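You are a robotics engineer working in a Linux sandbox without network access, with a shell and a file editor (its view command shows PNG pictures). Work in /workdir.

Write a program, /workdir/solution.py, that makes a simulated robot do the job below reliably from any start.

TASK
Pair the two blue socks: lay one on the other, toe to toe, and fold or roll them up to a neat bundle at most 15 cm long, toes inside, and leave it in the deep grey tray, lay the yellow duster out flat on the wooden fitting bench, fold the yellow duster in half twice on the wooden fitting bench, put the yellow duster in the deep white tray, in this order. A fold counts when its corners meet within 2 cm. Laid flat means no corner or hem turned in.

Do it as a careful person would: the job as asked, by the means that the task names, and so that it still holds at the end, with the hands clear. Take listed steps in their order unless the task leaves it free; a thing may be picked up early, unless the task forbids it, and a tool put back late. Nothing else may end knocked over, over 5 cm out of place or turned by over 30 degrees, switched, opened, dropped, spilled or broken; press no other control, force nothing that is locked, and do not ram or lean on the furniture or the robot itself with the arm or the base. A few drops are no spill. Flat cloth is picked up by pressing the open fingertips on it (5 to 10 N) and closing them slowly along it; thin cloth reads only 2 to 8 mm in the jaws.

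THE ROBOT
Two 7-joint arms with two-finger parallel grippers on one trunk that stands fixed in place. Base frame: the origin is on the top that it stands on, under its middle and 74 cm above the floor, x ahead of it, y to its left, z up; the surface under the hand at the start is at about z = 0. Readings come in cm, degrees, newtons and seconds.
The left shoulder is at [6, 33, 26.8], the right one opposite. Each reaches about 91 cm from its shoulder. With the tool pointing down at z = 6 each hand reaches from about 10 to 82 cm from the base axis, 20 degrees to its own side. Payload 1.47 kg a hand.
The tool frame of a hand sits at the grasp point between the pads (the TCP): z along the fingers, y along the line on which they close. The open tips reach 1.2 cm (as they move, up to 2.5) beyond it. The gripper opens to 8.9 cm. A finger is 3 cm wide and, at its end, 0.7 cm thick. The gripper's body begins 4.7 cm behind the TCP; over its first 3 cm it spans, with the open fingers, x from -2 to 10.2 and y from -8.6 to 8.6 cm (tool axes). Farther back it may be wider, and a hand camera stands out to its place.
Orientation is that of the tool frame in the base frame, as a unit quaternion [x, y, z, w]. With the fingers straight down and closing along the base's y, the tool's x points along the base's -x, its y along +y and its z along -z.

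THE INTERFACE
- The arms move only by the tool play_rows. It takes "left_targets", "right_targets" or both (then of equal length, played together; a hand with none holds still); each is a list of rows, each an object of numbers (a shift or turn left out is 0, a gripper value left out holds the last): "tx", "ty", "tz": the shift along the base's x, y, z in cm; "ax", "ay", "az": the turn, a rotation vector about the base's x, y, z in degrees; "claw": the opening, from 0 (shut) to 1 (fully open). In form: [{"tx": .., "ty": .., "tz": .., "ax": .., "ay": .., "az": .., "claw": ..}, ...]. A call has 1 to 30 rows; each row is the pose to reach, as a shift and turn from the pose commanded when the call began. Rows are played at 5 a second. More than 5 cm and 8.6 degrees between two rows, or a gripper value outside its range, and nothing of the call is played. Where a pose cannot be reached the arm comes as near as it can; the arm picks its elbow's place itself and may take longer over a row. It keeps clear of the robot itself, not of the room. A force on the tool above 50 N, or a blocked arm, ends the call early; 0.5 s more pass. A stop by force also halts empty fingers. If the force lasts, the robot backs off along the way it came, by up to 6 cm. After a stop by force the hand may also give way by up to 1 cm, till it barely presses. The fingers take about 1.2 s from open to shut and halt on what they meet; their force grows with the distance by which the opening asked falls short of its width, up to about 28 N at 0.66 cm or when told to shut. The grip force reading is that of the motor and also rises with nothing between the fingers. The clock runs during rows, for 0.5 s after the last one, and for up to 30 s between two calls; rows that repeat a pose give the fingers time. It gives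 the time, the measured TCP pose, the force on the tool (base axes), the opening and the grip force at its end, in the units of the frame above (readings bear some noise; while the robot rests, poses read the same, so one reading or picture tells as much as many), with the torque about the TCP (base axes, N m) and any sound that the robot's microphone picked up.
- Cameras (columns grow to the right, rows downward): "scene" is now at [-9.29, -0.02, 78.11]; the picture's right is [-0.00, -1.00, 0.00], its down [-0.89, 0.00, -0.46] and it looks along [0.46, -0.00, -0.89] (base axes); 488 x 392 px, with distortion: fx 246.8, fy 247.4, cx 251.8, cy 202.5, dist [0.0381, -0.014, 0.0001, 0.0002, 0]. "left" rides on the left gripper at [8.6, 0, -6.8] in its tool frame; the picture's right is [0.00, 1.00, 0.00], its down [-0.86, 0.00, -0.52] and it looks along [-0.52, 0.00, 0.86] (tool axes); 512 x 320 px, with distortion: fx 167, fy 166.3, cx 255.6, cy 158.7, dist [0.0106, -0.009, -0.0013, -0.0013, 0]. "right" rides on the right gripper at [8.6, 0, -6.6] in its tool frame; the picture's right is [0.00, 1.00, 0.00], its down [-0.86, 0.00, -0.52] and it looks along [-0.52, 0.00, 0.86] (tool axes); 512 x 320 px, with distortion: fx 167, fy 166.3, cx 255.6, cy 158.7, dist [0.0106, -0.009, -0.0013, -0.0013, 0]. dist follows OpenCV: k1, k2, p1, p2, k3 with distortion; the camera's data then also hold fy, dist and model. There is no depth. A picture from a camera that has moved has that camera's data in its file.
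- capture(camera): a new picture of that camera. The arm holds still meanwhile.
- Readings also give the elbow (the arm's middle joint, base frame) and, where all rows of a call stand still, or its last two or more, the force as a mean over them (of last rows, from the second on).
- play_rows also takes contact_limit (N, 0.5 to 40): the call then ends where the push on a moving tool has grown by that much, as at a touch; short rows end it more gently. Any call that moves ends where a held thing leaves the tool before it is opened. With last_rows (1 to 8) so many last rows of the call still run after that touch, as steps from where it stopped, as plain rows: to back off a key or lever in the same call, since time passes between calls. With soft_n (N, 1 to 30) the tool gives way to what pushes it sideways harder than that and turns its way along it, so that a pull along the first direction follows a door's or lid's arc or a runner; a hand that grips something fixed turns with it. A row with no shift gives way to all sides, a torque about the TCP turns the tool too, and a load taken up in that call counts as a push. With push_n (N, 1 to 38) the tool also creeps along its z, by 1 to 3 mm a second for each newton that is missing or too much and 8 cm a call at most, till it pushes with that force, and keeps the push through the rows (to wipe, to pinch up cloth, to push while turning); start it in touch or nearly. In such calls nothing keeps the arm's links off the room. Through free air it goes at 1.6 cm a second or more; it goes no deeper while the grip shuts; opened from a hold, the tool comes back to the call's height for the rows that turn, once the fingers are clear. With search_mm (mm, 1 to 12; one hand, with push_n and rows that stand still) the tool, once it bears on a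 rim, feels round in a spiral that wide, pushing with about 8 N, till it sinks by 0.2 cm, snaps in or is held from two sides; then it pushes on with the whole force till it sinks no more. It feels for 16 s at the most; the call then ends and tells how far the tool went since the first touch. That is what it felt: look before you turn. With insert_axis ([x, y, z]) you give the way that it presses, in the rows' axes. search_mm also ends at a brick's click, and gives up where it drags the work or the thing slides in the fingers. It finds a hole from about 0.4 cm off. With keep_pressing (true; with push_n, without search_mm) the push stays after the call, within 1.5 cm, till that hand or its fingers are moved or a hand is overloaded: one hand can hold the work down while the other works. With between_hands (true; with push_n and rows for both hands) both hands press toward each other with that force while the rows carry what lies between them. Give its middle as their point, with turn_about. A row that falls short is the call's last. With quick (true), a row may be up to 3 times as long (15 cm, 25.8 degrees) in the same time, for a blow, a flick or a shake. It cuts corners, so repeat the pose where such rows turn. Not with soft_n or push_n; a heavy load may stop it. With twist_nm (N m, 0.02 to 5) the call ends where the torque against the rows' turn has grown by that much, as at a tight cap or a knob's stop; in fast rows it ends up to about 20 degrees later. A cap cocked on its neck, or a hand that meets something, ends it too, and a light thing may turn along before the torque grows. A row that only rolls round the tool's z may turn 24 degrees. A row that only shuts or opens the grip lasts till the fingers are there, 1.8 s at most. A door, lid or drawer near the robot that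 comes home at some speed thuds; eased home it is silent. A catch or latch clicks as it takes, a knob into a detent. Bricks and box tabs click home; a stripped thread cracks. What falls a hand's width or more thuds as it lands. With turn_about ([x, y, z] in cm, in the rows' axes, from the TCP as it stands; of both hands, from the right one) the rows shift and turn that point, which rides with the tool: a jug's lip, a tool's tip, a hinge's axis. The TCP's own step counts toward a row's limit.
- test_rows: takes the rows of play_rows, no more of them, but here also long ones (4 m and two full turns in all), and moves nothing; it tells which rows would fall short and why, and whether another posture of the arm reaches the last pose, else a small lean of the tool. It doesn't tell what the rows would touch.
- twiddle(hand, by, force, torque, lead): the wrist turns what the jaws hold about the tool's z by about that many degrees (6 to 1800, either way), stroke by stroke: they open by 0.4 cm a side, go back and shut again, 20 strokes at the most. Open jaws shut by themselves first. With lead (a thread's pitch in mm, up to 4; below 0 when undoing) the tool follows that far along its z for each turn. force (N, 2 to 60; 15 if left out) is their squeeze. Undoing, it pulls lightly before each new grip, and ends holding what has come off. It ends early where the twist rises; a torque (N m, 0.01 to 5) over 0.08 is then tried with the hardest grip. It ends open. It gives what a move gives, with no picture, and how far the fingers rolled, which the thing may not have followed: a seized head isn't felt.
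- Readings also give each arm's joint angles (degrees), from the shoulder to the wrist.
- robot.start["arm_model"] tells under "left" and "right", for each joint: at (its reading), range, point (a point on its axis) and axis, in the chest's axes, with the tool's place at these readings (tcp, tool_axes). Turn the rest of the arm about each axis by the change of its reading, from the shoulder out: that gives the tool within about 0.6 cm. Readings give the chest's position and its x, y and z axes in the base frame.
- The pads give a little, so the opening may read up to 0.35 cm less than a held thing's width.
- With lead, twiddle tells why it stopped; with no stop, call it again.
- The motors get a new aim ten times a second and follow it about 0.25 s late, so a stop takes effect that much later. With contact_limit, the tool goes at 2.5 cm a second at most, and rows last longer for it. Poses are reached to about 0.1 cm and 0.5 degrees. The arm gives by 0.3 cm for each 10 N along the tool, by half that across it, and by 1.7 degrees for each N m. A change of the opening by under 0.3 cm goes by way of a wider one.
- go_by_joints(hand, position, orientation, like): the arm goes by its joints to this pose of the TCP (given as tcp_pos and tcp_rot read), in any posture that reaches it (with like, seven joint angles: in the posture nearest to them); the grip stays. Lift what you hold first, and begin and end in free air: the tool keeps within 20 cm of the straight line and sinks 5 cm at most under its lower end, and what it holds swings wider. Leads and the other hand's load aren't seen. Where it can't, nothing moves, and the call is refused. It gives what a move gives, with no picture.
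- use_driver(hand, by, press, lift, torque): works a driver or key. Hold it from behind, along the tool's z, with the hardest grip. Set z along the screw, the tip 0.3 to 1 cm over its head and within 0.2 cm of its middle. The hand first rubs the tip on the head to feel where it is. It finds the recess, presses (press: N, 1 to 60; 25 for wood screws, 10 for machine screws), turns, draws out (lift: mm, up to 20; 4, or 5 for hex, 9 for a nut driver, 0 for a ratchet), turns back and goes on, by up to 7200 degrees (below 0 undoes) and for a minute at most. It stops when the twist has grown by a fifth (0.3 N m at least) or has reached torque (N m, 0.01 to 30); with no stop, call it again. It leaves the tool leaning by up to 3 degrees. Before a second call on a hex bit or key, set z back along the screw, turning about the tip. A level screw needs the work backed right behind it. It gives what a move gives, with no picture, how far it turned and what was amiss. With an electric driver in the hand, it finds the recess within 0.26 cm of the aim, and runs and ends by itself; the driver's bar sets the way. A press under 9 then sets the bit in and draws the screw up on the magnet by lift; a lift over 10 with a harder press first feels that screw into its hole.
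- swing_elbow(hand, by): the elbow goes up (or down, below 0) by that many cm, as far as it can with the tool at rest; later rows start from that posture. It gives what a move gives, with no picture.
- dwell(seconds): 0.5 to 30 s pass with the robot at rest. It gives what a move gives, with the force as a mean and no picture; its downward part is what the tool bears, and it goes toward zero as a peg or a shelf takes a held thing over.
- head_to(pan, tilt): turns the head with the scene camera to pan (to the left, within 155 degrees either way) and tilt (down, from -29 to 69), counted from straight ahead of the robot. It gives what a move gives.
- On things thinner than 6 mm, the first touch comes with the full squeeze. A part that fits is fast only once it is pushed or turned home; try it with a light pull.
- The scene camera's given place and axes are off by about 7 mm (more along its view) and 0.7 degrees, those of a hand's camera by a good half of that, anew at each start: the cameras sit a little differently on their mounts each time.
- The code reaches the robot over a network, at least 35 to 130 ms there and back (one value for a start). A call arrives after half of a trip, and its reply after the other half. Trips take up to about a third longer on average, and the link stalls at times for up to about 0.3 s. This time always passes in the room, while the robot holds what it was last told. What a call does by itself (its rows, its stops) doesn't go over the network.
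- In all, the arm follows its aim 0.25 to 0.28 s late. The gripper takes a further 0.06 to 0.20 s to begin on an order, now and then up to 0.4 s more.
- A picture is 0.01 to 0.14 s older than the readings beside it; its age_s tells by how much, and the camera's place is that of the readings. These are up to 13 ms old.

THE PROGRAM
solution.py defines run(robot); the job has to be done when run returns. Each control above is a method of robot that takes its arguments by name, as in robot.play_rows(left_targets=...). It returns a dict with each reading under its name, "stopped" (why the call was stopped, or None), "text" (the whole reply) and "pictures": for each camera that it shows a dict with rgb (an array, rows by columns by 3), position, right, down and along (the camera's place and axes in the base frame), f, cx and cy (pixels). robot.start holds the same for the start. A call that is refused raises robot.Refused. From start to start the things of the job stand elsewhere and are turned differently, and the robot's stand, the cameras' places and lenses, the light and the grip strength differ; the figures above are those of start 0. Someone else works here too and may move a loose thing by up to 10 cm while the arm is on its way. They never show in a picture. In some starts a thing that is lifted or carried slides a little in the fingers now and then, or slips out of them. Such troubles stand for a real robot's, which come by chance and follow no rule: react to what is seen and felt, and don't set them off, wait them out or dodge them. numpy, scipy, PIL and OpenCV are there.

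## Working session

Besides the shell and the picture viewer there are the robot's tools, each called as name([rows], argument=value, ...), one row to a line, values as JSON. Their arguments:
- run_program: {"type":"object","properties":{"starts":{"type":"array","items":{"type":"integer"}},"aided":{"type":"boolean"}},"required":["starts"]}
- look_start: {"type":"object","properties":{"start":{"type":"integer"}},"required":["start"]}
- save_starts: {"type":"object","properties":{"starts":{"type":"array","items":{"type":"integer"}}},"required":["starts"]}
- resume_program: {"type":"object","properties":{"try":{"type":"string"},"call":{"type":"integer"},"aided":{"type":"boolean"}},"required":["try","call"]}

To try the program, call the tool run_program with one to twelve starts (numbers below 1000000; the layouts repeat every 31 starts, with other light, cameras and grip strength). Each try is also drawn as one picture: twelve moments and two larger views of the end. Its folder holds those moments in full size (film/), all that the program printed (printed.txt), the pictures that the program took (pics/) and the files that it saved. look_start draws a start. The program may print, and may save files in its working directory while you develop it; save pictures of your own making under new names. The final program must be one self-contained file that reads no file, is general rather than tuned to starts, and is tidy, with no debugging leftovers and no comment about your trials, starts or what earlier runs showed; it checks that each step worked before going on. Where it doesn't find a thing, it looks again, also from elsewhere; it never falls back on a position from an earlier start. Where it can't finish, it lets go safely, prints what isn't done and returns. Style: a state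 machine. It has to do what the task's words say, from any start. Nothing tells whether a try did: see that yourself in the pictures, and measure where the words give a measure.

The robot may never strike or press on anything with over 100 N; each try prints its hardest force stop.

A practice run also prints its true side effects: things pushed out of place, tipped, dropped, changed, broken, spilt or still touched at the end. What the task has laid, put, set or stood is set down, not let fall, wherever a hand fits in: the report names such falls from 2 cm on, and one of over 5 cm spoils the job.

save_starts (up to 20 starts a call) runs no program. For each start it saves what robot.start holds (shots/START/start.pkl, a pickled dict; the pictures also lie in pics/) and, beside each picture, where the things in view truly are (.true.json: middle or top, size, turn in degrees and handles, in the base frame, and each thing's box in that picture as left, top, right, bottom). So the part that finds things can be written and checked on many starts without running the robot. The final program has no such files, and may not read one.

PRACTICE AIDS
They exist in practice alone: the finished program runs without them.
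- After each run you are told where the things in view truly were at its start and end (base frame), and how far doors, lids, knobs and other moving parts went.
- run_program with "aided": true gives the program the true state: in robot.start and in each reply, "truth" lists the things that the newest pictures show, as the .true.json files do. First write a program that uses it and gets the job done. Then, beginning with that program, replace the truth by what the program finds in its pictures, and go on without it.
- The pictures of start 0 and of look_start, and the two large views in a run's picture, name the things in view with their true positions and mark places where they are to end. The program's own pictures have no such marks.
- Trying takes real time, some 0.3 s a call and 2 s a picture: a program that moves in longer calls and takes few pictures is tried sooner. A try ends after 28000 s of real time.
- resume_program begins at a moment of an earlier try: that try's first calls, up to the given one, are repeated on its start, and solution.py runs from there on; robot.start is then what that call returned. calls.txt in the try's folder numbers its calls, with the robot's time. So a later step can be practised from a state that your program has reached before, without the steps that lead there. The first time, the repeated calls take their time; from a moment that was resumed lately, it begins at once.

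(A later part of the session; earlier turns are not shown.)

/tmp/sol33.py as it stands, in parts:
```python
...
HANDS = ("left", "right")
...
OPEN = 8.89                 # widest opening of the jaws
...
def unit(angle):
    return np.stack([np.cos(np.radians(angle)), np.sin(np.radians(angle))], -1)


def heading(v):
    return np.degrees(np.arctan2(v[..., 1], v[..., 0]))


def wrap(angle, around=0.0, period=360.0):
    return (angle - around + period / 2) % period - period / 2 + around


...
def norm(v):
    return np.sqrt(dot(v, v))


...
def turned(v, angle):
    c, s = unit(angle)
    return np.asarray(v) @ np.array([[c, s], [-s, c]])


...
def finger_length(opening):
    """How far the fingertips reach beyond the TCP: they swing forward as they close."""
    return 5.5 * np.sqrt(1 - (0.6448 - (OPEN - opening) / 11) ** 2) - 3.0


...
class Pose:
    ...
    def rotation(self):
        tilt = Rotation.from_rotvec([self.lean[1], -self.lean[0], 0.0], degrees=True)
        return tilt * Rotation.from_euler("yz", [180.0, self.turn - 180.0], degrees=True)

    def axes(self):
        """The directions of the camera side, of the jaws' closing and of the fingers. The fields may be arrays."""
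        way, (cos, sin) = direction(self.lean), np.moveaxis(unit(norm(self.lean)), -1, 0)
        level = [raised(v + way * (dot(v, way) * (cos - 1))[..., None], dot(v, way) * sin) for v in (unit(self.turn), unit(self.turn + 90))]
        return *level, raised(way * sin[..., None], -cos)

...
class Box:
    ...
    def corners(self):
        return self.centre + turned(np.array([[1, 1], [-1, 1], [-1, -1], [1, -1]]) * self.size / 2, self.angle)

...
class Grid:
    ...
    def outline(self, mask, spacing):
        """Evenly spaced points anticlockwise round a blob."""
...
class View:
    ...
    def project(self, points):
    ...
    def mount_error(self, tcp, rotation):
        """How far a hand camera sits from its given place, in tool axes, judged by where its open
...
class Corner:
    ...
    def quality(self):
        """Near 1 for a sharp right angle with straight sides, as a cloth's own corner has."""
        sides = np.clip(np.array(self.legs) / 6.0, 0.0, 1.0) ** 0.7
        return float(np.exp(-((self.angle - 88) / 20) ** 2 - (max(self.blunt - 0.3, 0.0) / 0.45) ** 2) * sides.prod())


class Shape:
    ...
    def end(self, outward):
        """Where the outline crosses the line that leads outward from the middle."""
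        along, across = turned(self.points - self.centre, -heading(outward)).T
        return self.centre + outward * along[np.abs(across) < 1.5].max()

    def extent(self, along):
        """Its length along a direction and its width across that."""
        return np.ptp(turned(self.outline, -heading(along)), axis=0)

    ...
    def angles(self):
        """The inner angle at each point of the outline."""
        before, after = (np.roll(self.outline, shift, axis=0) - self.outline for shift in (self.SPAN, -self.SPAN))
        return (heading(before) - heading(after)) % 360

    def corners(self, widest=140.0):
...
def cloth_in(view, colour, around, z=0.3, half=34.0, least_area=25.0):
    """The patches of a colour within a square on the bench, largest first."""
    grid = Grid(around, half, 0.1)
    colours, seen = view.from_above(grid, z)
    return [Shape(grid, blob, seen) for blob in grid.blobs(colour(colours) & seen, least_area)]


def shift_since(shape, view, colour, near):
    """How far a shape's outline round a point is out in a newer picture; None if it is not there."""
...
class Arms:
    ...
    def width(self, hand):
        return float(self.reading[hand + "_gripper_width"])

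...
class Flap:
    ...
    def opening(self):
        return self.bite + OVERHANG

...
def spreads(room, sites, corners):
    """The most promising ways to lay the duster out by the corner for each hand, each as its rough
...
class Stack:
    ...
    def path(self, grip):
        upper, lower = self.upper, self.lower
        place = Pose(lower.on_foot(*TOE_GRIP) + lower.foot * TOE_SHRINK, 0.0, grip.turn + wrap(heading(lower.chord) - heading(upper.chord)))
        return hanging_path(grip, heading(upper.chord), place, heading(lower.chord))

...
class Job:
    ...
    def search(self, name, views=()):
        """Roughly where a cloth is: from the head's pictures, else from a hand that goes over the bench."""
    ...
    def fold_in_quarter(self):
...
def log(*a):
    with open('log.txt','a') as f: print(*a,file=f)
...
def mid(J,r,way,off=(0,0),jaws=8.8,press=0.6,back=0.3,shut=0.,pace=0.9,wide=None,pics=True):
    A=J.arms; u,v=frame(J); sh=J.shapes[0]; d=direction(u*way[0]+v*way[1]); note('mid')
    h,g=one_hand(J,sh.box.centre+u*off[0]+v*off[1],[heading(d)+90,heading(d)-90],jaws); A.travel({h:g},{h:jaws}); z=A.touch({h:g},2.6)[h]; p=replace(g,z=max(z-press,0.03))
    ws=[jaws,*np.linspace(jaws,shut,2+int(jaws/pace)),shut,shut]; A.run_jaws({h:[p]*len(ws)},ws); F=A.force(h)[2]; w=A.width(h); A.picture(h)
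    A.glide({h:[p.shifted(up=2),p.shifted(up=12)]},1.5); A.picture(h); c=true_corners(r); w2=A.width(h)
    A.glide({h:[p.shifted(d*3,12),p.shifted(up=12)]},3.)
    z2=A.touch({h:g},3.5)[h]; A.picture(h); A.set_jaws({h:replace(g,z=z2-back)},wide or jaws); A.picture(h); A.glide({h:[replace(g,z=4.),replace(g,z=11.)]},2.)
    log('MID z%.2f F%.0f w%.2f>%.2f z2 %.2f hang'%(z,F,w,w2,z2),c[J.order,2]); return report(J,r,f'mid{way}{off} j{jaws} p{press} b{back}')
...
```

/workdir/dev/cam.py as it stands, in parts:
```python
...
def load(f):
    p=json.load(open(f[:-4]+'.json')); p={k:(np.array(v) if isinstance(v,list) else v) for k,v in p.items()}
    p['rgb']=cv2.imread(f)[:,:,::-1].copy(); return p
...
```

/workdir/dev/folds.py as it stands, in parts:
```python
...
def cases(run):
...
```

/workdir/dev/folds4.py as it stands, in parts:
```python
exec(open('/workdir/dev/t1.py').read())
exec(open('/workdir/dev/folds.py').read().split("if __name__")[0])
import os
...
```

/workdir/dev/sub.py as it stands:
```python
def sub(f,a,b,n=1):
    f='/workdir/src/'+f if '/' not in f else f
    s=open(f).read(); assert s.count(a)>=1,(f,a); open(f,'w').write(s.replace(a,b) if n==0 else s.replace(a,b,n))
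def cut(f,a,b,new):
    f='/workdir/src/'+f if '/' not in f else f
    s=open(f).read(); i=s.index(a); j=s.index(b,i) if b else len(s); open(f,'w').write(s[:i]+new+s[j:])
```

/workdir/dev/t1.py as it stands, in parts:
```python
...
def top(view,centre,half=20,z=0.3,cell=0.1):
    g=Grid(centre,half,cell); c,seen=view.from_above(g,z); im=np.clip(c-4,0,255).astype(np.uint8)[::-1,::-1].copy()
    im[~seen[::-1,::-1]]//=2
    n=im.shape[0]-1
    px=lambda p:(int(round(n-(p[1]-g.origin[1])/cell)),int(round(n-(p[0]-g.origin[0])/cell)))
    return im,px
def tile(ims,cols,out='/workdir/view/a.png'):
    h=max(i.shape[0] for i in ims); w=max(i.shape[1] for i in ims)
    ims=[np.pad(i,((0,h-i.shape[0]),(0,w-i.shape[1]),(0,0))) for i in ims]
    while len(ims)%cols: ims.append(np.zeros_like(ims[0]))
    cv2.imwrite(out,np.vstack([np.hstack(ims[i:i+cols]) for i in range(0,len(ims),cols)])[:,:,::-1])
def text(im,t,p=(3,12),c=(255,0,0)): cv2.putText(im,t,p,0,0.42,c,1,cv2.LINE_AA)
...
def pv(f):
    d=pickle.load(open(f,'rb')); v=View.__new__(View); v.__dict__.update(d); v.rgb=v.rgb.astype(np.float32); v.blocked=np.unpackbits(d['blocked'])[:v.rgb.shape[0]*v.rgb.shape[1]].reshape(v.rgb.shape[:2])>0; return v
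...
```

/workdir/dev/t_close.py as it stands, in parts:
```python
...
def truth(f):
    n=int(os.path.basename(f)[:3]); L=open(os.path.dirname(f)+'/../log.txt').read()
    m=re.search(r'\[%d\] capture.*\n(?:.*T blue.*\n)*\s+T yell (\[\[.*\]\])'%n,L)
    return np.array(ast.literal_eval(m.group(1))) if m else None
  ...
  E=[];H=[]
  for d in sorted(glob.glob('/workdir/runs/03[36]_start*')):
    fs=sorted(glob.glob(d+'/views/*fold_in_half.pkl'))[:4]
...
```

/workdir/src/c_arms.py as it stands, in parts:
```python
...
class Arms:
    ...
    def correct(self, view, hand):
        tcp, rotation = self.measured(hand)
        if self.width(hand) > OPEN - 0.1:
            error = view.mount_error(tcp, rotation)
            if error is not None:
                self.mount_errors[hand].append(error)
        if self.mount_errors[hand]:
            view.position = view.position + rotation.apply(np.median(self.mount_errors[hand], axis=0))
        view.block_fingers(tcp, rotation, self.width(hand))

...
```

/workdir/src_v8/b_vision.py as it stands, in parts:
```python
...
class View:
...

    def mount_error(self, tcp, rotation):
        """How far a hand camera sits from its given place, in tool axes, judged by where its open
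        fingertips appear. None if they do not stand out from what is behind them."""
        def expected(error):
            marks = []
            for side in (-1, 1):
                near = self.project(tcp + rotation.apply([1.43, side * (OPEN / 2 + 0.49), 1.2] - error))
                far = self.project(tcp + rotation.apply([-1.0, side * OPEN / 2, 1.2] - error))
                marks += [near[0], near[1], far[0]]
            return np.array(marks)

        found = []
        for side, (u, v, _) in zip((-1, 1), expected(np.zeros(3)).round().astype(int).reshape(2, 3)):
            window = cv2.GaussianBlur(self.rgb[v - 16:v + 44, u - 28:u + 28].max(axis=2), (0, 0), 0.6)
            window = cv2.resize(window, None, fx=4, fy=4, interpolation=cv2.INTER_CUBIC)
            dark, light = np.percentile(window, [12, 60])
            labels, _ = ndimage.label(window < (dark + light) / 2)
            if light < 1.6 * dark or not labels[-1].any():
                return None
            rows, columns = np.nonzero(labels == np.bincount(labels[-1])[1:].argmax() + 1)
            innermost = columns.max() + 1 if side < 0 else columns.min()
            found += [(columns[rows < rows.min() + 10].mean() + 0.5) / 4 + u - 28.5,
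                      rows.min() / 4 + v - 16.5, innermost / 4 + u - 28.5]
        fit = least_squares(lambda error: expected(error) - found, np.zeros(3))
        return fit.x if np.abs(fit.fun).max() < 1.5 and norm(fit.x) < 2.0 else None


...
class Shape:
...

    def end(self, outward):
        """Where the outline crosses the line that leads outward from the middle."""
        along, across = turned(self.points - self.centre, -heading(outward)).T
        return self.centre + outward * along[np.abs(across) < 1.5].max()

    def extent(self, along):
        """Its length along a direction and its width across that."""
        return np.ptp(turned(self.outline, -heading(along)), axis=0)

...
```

```bash
cd /workdir; cat > dev/t_mount.py <<'E'
exec(open('/workdir/dev/t_close.py').read().split("if __name__")[0])
def raw(d,f):
    """the uncorrected view with tool pose and width"""
    v=pv(f); n=int(os.path.basename(f)[:3]); h=os.path.basename(f).split('_')[1]; js=[json.load(open(g)) for g in sorted(glob.glob(d+f'/pics/*_{h}.json'))]
    j=min([j for j in js if np.allclose(j['along'],v.axes[2],atol=1e-6)],key=lambda j:norm(np.array(j['position'])-v.position)); v.position=np.array(j['position'])
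    A0=np.array([js[0][k] for k in('right','down','along')]); T=A0*[-1,1,-1]; R=Rotation.from_matrix(v.axes.T@T)
    last=None
    for l in open(d+'/log.txt'):
        if l.startswith('[%d]'%n): break
        m=re.search(r' %s (\[[^\]]*\]) F\S* w(\S*)'%h[0],l)
        if m: last=m
    return v,h,np.array(ast.literal_eval(last.group(1))),R,float(last.group(2))
if __name__=='__main__':
  ims=[]
  for s in sys.argv[1:]:
    d=sorted(glob.glob(f'/workdir/runs/*_start{s}'))[-1]
    for f in sorted(glob.glob(d+'/views/*inspect*'))[:3]:
        v,h,tcp,R,w=raw(d,f); e=v.mount_error(tcp,R); print(s,os.path.basename(f),w,e)
        im=np.clip(v.rgb[150:270,150:362],0,255).astype(np.uint8); im=cv2.resize(im,None,fx=1.5,fy=1.5); text(im,f'{s} {h} {e is not None}'); ims.append(im)
  tile(ims,3)
E
python dev/t_mount.py 438 473 474 435
```

```text
438 004_left_inspect_duster0.pkl 8.86 None
438 016_left_inspect_duster0.pkl 8.85 None
438 036_left_inspect_duster0.pkl 8.89 None
473 005_left_inspect_duster0.pkl 8.89 None
473 017_left_inspect_duster0.pkl 8.89 None
473 036_right_inspect_duster0.pkl 8.88 [-0.32 -0.13  0.14]
474 004_left_inspect_duster0.pkl 8.88 None
474 016_left_inspect_duster0.pkl 8.88 None
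474 036_left_inspect_duster0.pkl 8.84 None
```

View /workdir/view/a.png

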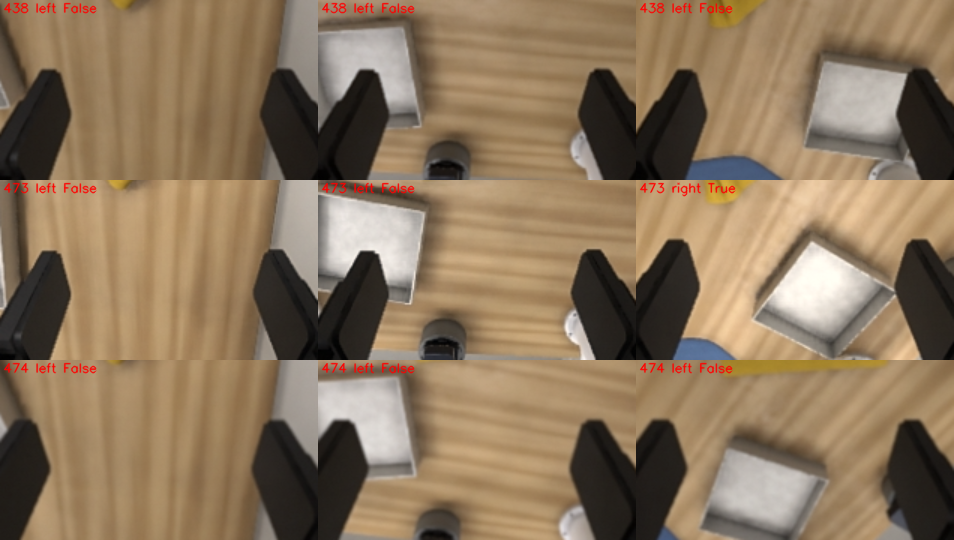

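```bash
cd /workdir; cat > /tmp/a.py <<'E'
exec(open('/workdir/dev/t_mount.py').read().replace("if __name__=='__main__'","if 0"))
_ls=least_squares
def least_squares(f,x,**k):
    r=_ls(f,x,**k); RES.append(np.r_[r.x,r.fun]); return r
for d in sorted(glob.glob('/workdir/runs/03[36]_start*')):
  for h in HANDS:
    RES=[]
    for f in sorted(glob.glob(d+f'/views/*{h}_inspect*'))[:3]:
        v,h,tcp,R,w=raw(d,f); e=v.mount_error(tcp,R)
    if RES: a=np.array(RES); print(d[-3:],h[0],len(a),np.median(a,0).round(1),a.std(0).max().round(1))
E
python /tmp/a.py | head -44
```

```text
434 l 3 [ 0.4 -0.1 -0.3 -0.1 -0.2  0.2  0.1  0.2 -0.2] 0.2
434 r 3 [ 0.3  0.2  0.1  0.1 -0.2 -0.1  0.1  0.2 -0. ] 3.5
435 l 3 [-0.2 -0.4 -0.4 -0.4 -0.2  0.2 -0.8  0.2  0.4] 5.3
435 r 2 [ 0.7  0.4 -0.4  0.   0.3 -0.2 -1.2 -0.3  1.5] 1.5
436 l 3 [ 0.8 -0.1 -1.  -0.2 -0.5  0.3  0.3  0.5 -0.4] 1.9
437 l 3 [ 0.5 -0.5 -0.8  0.1 -0.  -0.2  0.   0.  -0. ] 0.1
437 r 1 [ 0.1 -0.  -0.1  0.2 -0.8 -0.2  0.1  0.8 -0. ] 0.0
438 l 3 [ 0.2 -0.3  0.1  4.2 -0.3 -5.3  1.4  0.3 -0.5] 5.6
438 r 3 [-0.2  0.3 -0.1 -0.3  2.1  0.3 -0.2 -2.1  0.2] 4.4
439 l 3 [  0.3   0.2   0.3   9.6   0.  -12.4   0.2  -0.    1.1] 6.0
439 r 3 [ 0.5 -0.2  0.4  1.4 -0.7 -1.2 -0.2  0.7  0.3] 3.0
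440 l 3 [ 0.   0.5 -0.  -0.1  0.3  0.1  0.  -0.3 -0. ] 3.0
441 l 3 [-0.4  0.1  0.6 -0.2  0.1  0.2 -0.2 -0.1  0.3] 0.2
441 r 1 [ 0.4  0.1 -0.5  0.1 -0.5 -0.2  0.2  0.5 -0.2] 0.0
442 l 3 [-0.6 -0.1  0.5 -0.1  0.1 -0.7 -0.2 -0.1  0.2] 3.4
442 r 3 [ 0.2  0.3  0.1  0.1 -0.3 -0.1 -0.2  0.3  0.1] 4.7
446 l 3 [ 0.6  0.  -0.8  0.  -0.5  0.   0.2  0.5 -0.2] 2.3
446 r 1 [ 0.3  0.2  0.6  0.1 -0.1 -0.2 -0.1  0.1  0.2] 0.0
462 l 3 [-0.5 -0.2  0.2  2.4  8.2 -3.  -0.1 -8.2  0.3] 4.3
462 r 2 [-0.   0.3 -0.4  0.1 -0.2 -0.1  0.   0.2 -0. ] 0.1
464 l 3 [ 0.3 -0.3 -0.2 -0.  -0.8  0.  -0.1  0.8  0.1] 3.4
464 r 3 [-0.3 -0.3  0.2  0.1 -0.1 -0.1 -0.1  0.1  0.1] 0.1
465 l 3 [ 0.1 -0.4  0.4 -0.4  0.1  0.5 -0.3 -0.1  0.2] 1.5
466 l 3 [-0.2  0.2  0.  -0.   7.2  0.  -0.  -7.2  0. ] 3.7
466 r 1 [-0.4 -0.2  0.7  0.2 -0.9 -0.2  0.   0.9 -0. ] 0.0
469 l 3 [ 0.2  0.2 -0.   6.5  0.2 -8.1  0.1 -0.2  0.8] 4.7
469 r 2 [-0.1 -0.1  0.3  0.1 -0.2 -0.1  0.1  0.2 -0.1] 0.1
472 l 3 [ 0.  -0.6  0.1 -0.  -0.3 -0.1 -0.2  0.3  0.3] 6.1
472 r 1 [-0.   0.4 -0.  -0.1  0.3  0.1 -0.  -0.3  0. ] 0.0
473 l 2 [ 0.  -0.1 -0.   6.1  5.1 -7.6  0.4 -5.2  0.3] 5.4
473 r 3 [-0.4 -0.1  0.1 -0.1  0.3  0.1 -0.  -0.3  0. ] 3.2
474 l 3 [-0.5  0.4  0.4  2.2  0.2 -2.8  0.4 -0.2  1. ] 5.8
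474 r 1 [ 0.2 -0.2 -0.7  0.1 -0.6 -0.2  0.1  0.6 -0.1] 0.0
476 l 3 [-0.6 -0.2  0.5  0.2  0.2 -0.3 -0.2 -0.2  0.3] 4.7
476 r 3 [-0.3 -0.   0.5 -0.1  1.  -0.  -0.8 -1.   1. ] 0.3
480 l 3 [ 0.4 -0.   0.   5.2  0.2 -6.7 -0.1 -0.2  0.1] 5.3
480 r 1 [ 0.2  0.   0.1  0.   0.2 -0.1 -0.2 -0.2  0.3] 0.0
484 l 3 [-0.3  0.3  0.3 -0.2  0.3  0.3 -0.  -0.3  0.2] 5.0
484 r 2 [-0.2  0.1 -0.8  2.1  0.8 -2.7 -0.4 -0.8  0.8] 2.8
485 l 3 [-0.4 -0.   1.1  0.1 -0.1 -0.2 -0.4  0.1  0.5] 0.1
485 r 2 [ 0.2 -0.  -0.4  0.   0.8 -0.1 -0.3 -0.8  0.4] 0.1
491 l 3 [ 0.4  0.2  0.4 -0.2 -0.2 -0.1  0.1  0.2 -0.2] 4.2
491 r 1 [ 0.  -0.1  0.   0.2  0.  -0.3 -0.2 -0.   0.2] 0.0
495 l 3 [ 0.   0.1 -0.8 -0.  -0.3  0.  -0.3  0.3  0.4] 3.6
```

```bash
cd /workdir; cp -r src src_v9; cat > /tmp/s.py <<'E'
exec(open('/workdir/dev/sub.py').read())
sub('b_vision','''    def mount_error(self, tcp, rotation):''','''    def mount_error(self, tcp, rotation, opening):''')
sub('b_vision','''                near = self.project(tcp + rotation.apply([1.43, side * (OPEN / 2 + 0.49), 1.2] - error))
                far = self.project(tcp + rotation.apply([-1.0, side * OPEN / 2, 1.2] - error))''','''                near = self.project(tcp + rotation.apply([1.43, side * (opening / 2 + 0.49), finger_length(opening)] - error))
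                far = self.project(tcp + rotation.apply([-1.0, side * opening / 2, finger_length(opening)] - error))''')
E
cat dev/sub.py; python /tmp/s.py; cat > /tmp/a.py <<'E'
exec(open('/workdir/dev/t_mount.py').read().replace("if __name__=='__main__'","if 0"))
D={}
for d in sorted(glob.glob('/workdir/runs/03[36]_start*')):
  for h in HANDS:
    by={}
    for f in sorted(glob.glob(d+f'/views/*_{h}_*')):
        try: v,h,tcp,R,w=raw(d,f)
        except Exception: continue
        if w<2.8 or tcp[2]<9: continue
        by.setdefault(round(w),[]).append(v.mount_error(tcp,R,w))
    ref=[e for e in by.get(9,[]) if e is not None]
    for w,es in by.items():
        ok=[e for e in es if e is not None]; D.setdefault(w,[0,0,[]]); D[w][0]+=len(es); D[w][1]+=len(ok)
        if ref: D[w][2]+=[e-np.median(ref,0) for e in ok]
for w,(n,k,e) in sorted(D.items()): print(w,n,k,np.median(e,0) if e else '',np.std(e,0) if e else '')
E
python /tmp/a.py
```

```text
def sub(f,a,b,n=1):
    f='/workdir/src/'+f if '/' not in f else f
    s=open(f).read(); assert s.count(a)>=1,(f,a); open(f,'w').write(s.replace(a,b) if n==0 else s.replace(a,b,n))
def cut(f,a,b,new):
    f='/workdir/src/'+f if '/' not in f else f
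    s=open(f).read(); i=s.index(a); j=s.index(b,i) if b else len(s); open(f,'w').write(s[:i]+new+s[j:])Traceback (most recent call last):
  File "/tmp/s.py", line 2, in <module>
    sub('b_vision','''    def mount_error(self, tcp, rotation):''','''    def mount_error(self, tcp, rotation, opening):''')
    ~~~^^^^^^^^^^^^^^^^^^^^^^^^^^^^^^^^^^^^^^^^^^^^^^^^^^^^^^^^^^^^^^^^^^^^^^^^^^^^^^^^^^^^^^^^^^^^^^^^^^^^^^^^^^^^^^^^^^^^^
  File "<string>", line 3, in sub
FileNotFoundError: [Errno 2] No such file or directory: '/workdir/src/b_vision'
Traceback (most recent call last):
  File "/tmp/a.py", line 10, in <module>
    by.setdefault(round(w),[]).append(v.mount_error(tcp,R,w))
                                      ~~~~~~~~~~~~~^^^^^^^^^
TypeError: View.mount_error() takes 3 positional arguments but 4 were given
```

```bash
cd /workdir; sed -i "s#f='/workdir/src/'+f if '/' not in f else f#f='/workdir/src/'+f.replace('.py','')+'.py' if '/' not in f else f#" dev/sub.py; python /tmp/s.py; python /tmp/a.py
```

```text
3 7 5 [ 0.04  0.02 -0.03] [0.08 0.02 0.09]
4 128 86 [ 0.   -0.01 -0.  ] [0.07 0.03 0.08]
5 86 72 [ 0.01  0.   -0.03] [0.05 0.04 0.06]
6 8 8 [-0.01 -0.02 -0.04] [0.05 0.04 0.05]
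7 18 16 [-0.    0.03 -0.  ] [0.04 0.02 0.04]
8 2 2 [0.04 0.02 0.07] [0.04 0.01 0.03]
9 267 183 [0. 0. 0.] [0.03 0.02 0.04]
```

```bash
cd /workdir; cat > /tmp/s.py <<'E'
exec(open('/workdir/dev/sub.py').read())
sub('c_arms','''        if self.width(hand) > OPEN - 0.1:
            error = view.mount_error(tcp, rotation)''','''        if self.opening[hand] > 2.5:
            error = view.mount_error(tcp, rotation, self.width(hand))''')
cut('b_vision','    def end(self, outward):','    def extent(','''    def end(self, outward, start=None):
        """Where the outline crosses the line that leads outward from a point, or from the middle."""
        start = self.centre if start is None else start
        along, across = turned(self.points - start, -heading(outward)).T
        return start + outward * along[np.abs(across) < 1.5].max()

    def tip(self, one, other):
        """Where its outermost edges meet at the corner that lies in two directions at right angles."""
        axes = np.array([one, other])
        inside = ((self.outline @ axes.T).max(axis=0) - 3.0) @ axes
        return self.end(one, inside) + self.end(other, inside) - inside

''')
E
python /tmp/s.py; cat > /tmp/a.py <<'E'
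exec(open('/workdir/dev/t_mount.py').read().replace("if __name__=='__main__'","if 0"))
exec(open('/workdir/dev/folds.py').read().split("if __name__")[0])
E=[]
for d,kind,o,A,c0,c1,c2,var,B,i in cases('033'):
    fs=sorted(glob.glob(d+'/views/*fold_in_quarter.pkl'))[:2]; hi=[f for f in sorted(glob.glob(d+'/views/*inspect_duster1.pkl')) if f<fs[0]][-1]
    c=c1[o,:2]; sh=cloth_in(pv(hi),is_yellow,c.mean(0))[0]; u,v=(unit(wrap(sh.box.angle,heading(a),90.)) for a in A.T)
    t,s=sh.tip(u,v),sh.tip(-u,v); vs=[]
    for f in fs:
        vw,h,tcp,R,w=raw(d,f); e=vw.mount_error(tcp,R,w); vs.append(vw)
        if e is not None: vw.position=vw.position+R.apply(e)
        else: vw.position=pv(f).position
    dt,ds=shift_since(sh,vs[0],is_yellow,t),shift_since(sh,vs[1],is_yellow,s); P=(c-c[0])@A
    et=(t+dt-c[0])@A; es=(s+ds-c[0])@A; mt=P[:2].max(0); ms=np.array([P[2:,0].min(),P[2:,1].max()]); mid=(sh.end(u)-c[0])@A; ms2=(sh.end(-u)-c[3])@A
    print(d[-3:],kind,'ang %.1f'%wrap(heading(u)-heading(A[:,0])),'hi',(t-c[0])@A-mt,(s-c[0])@A-ms,'close',et-mt,es-ms,'t-L1',et,'s-L4',es-P[3],'mid %.1f %.1f'%(mid[0],ms2[0])); E.append(np.r_[et-mt,es-ms,et,es-P[3]])
print(np.mean(E,0).round(2).tolist(),np.std(E,0).round(2).tolist())
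E
python /tmp/a.py
```

```text
434 S ang 1.9 hi [0.5 0.5] [0.2 0.1] close [0.4 0.3] [-0.1  0. ] t-L1 [1.4 0.3] s-L4 [-0.1  0.1] mid 1.8 0.5
435 L ang 1.3 hi [0.6 0.2] [-0.   0.3] close [0.3 0.1] [0.1 0.3] t-L1 [1.4 0.1] s-L4 [0.1 1.1] mid 1.5 0.1
436 S ang -0.3 hi [0.2 0.8] [-0.6  0.5] close [0.2 0.4] [-0.1  0.4] t-L1 [1.2 0.6] s-L4 [-0.1  1.2] mid 0.8 -0.6
437 S ang -0.6 hi [0.6 0.2] [-0.1  0.5] close [0.3 0.6] [-0.2  1.4] t-L1 [1.4 1.3] s-L4 [-0.2  2.1] mid 1.9 0.2
438 S ang 5.8 hi [ 0.3 -1. ] [-0.1 -0.2] close [ 0.3 -0.1] [0.1 0.2] t-L1 [ 1.5 -0.1] s-L4 [0.1 1.8] mid 0.7 -0.4
441 L ang -1.8 hi [0.4 0.2] [-0.1  1.1] close [0.1 1.6] [0.1 2. ] t-L1 [0.1 1.6] s-L4 [0.1 2.3] mid 0.4 -0.6
442 L ang -0.2 hi [ 0.3 -0.2] [-0.6  0.1] close [0.2 0.5] [-0.4  1.7] t-L1 [1.3 0.5] s-L4 [-0.4  1.7] mid 1.1 -0.5
446 L ang 0.7 hi [0.1 0.4] [-0.4  0.1] close [0.2 0.2] [-0.1 -0.1] t-L1 [1.1 0.2] s-L4 [-0.1  0.3] mid 1.0 -0.2
464 S ang 1.5 hi [ 0.7 -0.2] [-0.1  0.8] close [ 0.3 -0.2] [-0.4  0.4] t-L1 [ 1.3 -0.2] s-L4 [-0.4  0.6] mid 1.3 -0.1
[0.24, 0.37, -0.11, 0.7, 1.19, 0.48, -0.11, 1.25] [0.07, 0.48, 0.17, 0.75, 0.4, 0.57, 0.17, 0.74]
```

```bash
cd /workdir; cat >> /tmp/a.py <<'E'
ims=[]
for d,kind,o,A,c0,c1,c2,var,B,i in cases('033'):
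    if d[-3:] not in('441','442','437','435'): continue
    fs=sorted(glob.glob(d+'/views/*fold_in_quarter.pkl'))[:2]; hi=[f for f in sorted(glob.glob(d+'/views/*inspect_duster1.pkl')) if f<fs[0]][-1]
    c=c1[o,:2]; sh=cloth_in(pv(hi),is_yellow,c.mean(0))[0]
    for f,k in zip(fs,(0,3)):
        im,px=top(pv(f),c[k],9,cell=0.075)
        for p in sh.outline[::3]: cv2.circle(im,px(p),0,(0,0,255),-1)
        for p in c: cv2.circle(im,px(p),2,(255,0,0),-1)
        text(im,d[-3:]); ims.append(im)
tile(ims,4)
E
python /tmp/a.py >/dev/null
```

```text
(no output)
```

View /workdir/view/a.png

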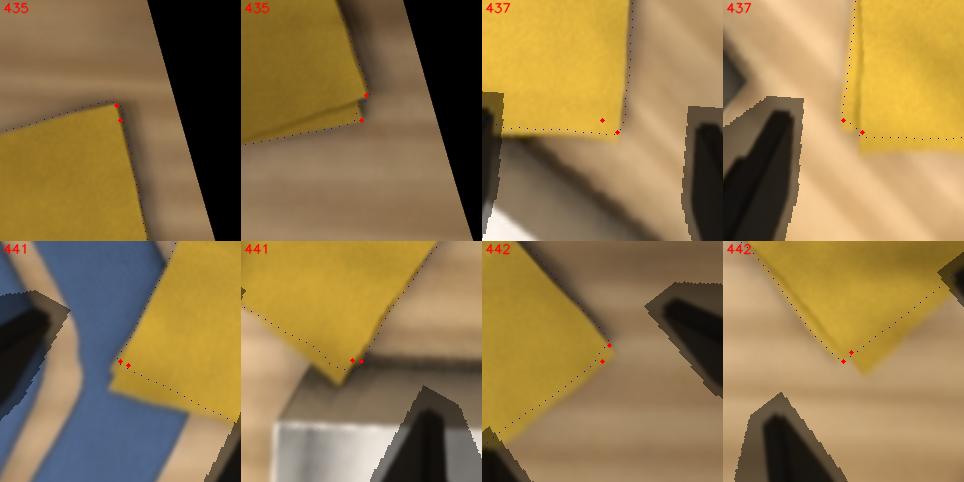

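```bash
cd /workdir; cat > dev/t_false.py <<'E'
exec(open('/workdir/dev/t_close.py').read().split("if __name__")[0])
import pickle
rows=[]
for d in sorted(glob.glob('/workdir/runs/03[0136]_start*')):
    L=open(d+'/log.txt').read(); B=L.split('\n== ')[1:]; names=[b.split('\n')[0] for b in B]; seq=[]
    for i,n in enumerate(names):
        if n!='spread_duster' or not names[i-1].startswith('inspect_duster'): continue
        m=re.findall(r'\[(\d+)\] capture',B[i-1]); f=glob.glob(d+'/views/%03d_*'%int(m[-1]))
        if not f: continue
        c=truth(f[0])
        if c is None: continue
        P=[np.array(ast.literal_eval(x)) for l in B[i].split('\n') if 'play_rows' in l and ' l [' in l and ' r [' in l for x in re.findall(r' [lr] (\[[^\]]*\])',l)]
        P=[p for p in P if p[2]<5][:2]
        if len(P)<2: continue
        ok=[norm(c[:,:2]-p[:2]).min()<3.0 for p in P]; idx=[norm(c[:,:2]-p[:2]).argmin() for p in P]
        nxt=names[i+2] if i+2<len(names) else '-'; prev=names[i-2] if i>1 else '-'
        seq.append('%s>%s%s%s>%s'%(prev[:4],'FT'[int(ok[0])],'FT'[int(ok[1])],'!' if 'SETBACK' in B[i] else '',nxt[:4])); rows.append((f[0],c,P,ok,prev,nxt))
    print(d[14:17],d[-3:],' '.join(seq))
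pickle.dump(rows,open('/tmp/spreads.pkl','wb'))
E
python dev/t_false.py
```

```text
030 372 drag>TT>fold
030 373 drag>TF>spre spre>TT!>drag peel>FT>spre spre>TT>fold
030 376 drag>TT>fold
030 379 drag>TT>spre spre>TT>fold
030 380 drag>TT>fold peel>TT>drag drag>TF>peel drag>TT>fold
030 381 drag>TT>fold peel>TT>drag drag>TT>-
030 383 drag>TT!>spre spre>TT>fold peel>TT>spre spre>TT>fold
030 386 drag>TF>fold
030 387 drag>TT>fold peel>FF>spre spre>TT>fold
030 391 peel>FT>spre spre>TF>peel
030 392 drag>TT>spre spre>TT>fold drag>FT>spre spre>TT>fold
030 402 drag>TT>spre spre>TT>fold drag>FF!>-
031 403 drag>TT>fold
031 404 drag>TT>spre spre>TT>fold
031 407 drag>TT>fold
031 410 drag>TT>spre spre>TT>fold
031 411 drag>TT!>spre spre>FT>peel drag>FT>-
031 412 drag>TT>fold
031 414 drag>TT>drag drag>TT>fold
031 417 drag>TT>spre spre>TT>fold
031 418 drag>TT>spre spre>TT>fold
031 422 drag>TT>fold
031 423 drag>TT>fold
031 433 drag>TF>spre spre>TT>fold
033 434 drag>TT>fold
033 435 drag>TT>fold
033 436 drag>TF>spre spre>TT>fold
033 437 insp>TT>fold
033 438 drag>TT>spre spre>TT>fold
033 439 
033 440 drag>TT>peel drag>FF>spre spre>TF>spre spre>TF>-
033 441 drag>TT>drag
033 442 drag>TT>spre spre>TT>fold
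033 446 drag>TT>spre spre>TT>fold
033 462 drag>TT>spre spre>TT>fold
033 464 drag>TF>spre spre>TT>fold
036 465 drag>TT>fold
036 466 drag>TT>fold
036 469 drag>TT>spre spre>TT>fold
036 472 drag>TT>fold
036 473 drag>TT>spre spre>TT>fold
036 474 drag>TT>fold
036 476 drag>TF>spre spre>TT>fold
036 480 drag>TT>fold
036 484 drag>TT>fold
036 485 drag>TT>spre spre>TT>spre spre>TT>peel peel>FT>-
036 491 drag>TT>fold
036 495 drag>TT>spre spre>TT>fold
```

```bash
cd /workdir; cat > /tmp/a.py <<'E'
exec(open('/workdir/dev/t_close.py').read().split("if __name__")[0])
rows=pickle.load(open('/tmp/spreads.pkl','rb')); ims=[]
for f,c,P,ok,prev,nxt in rows:
    if prev!='spread_duster' or '/030' in f: continue
    v=pv(f); sh=cloth_in(v,is_yellow,c[:,:2].mean(0))[0]; im,px=top(v,sh.box.centre,22,cell=0.22)
    for p in c: cv2.circle(im,px(p),2,(255,0,0),-1)
    for p in P: cv2.circle(im,px(p),5,(0,0,255),1)
    for k in sh.corners(): text(im,'%.1f'%k.quality(),px(k.xy),(0,0,0))
    text(im,f.split('start')[1][:3]+' '+nxt[:4]+' %.0f'%sh.area); ims.append(im)
tile(ims,6)
E
python /tmp/a.py
```

```text
(no output)
```

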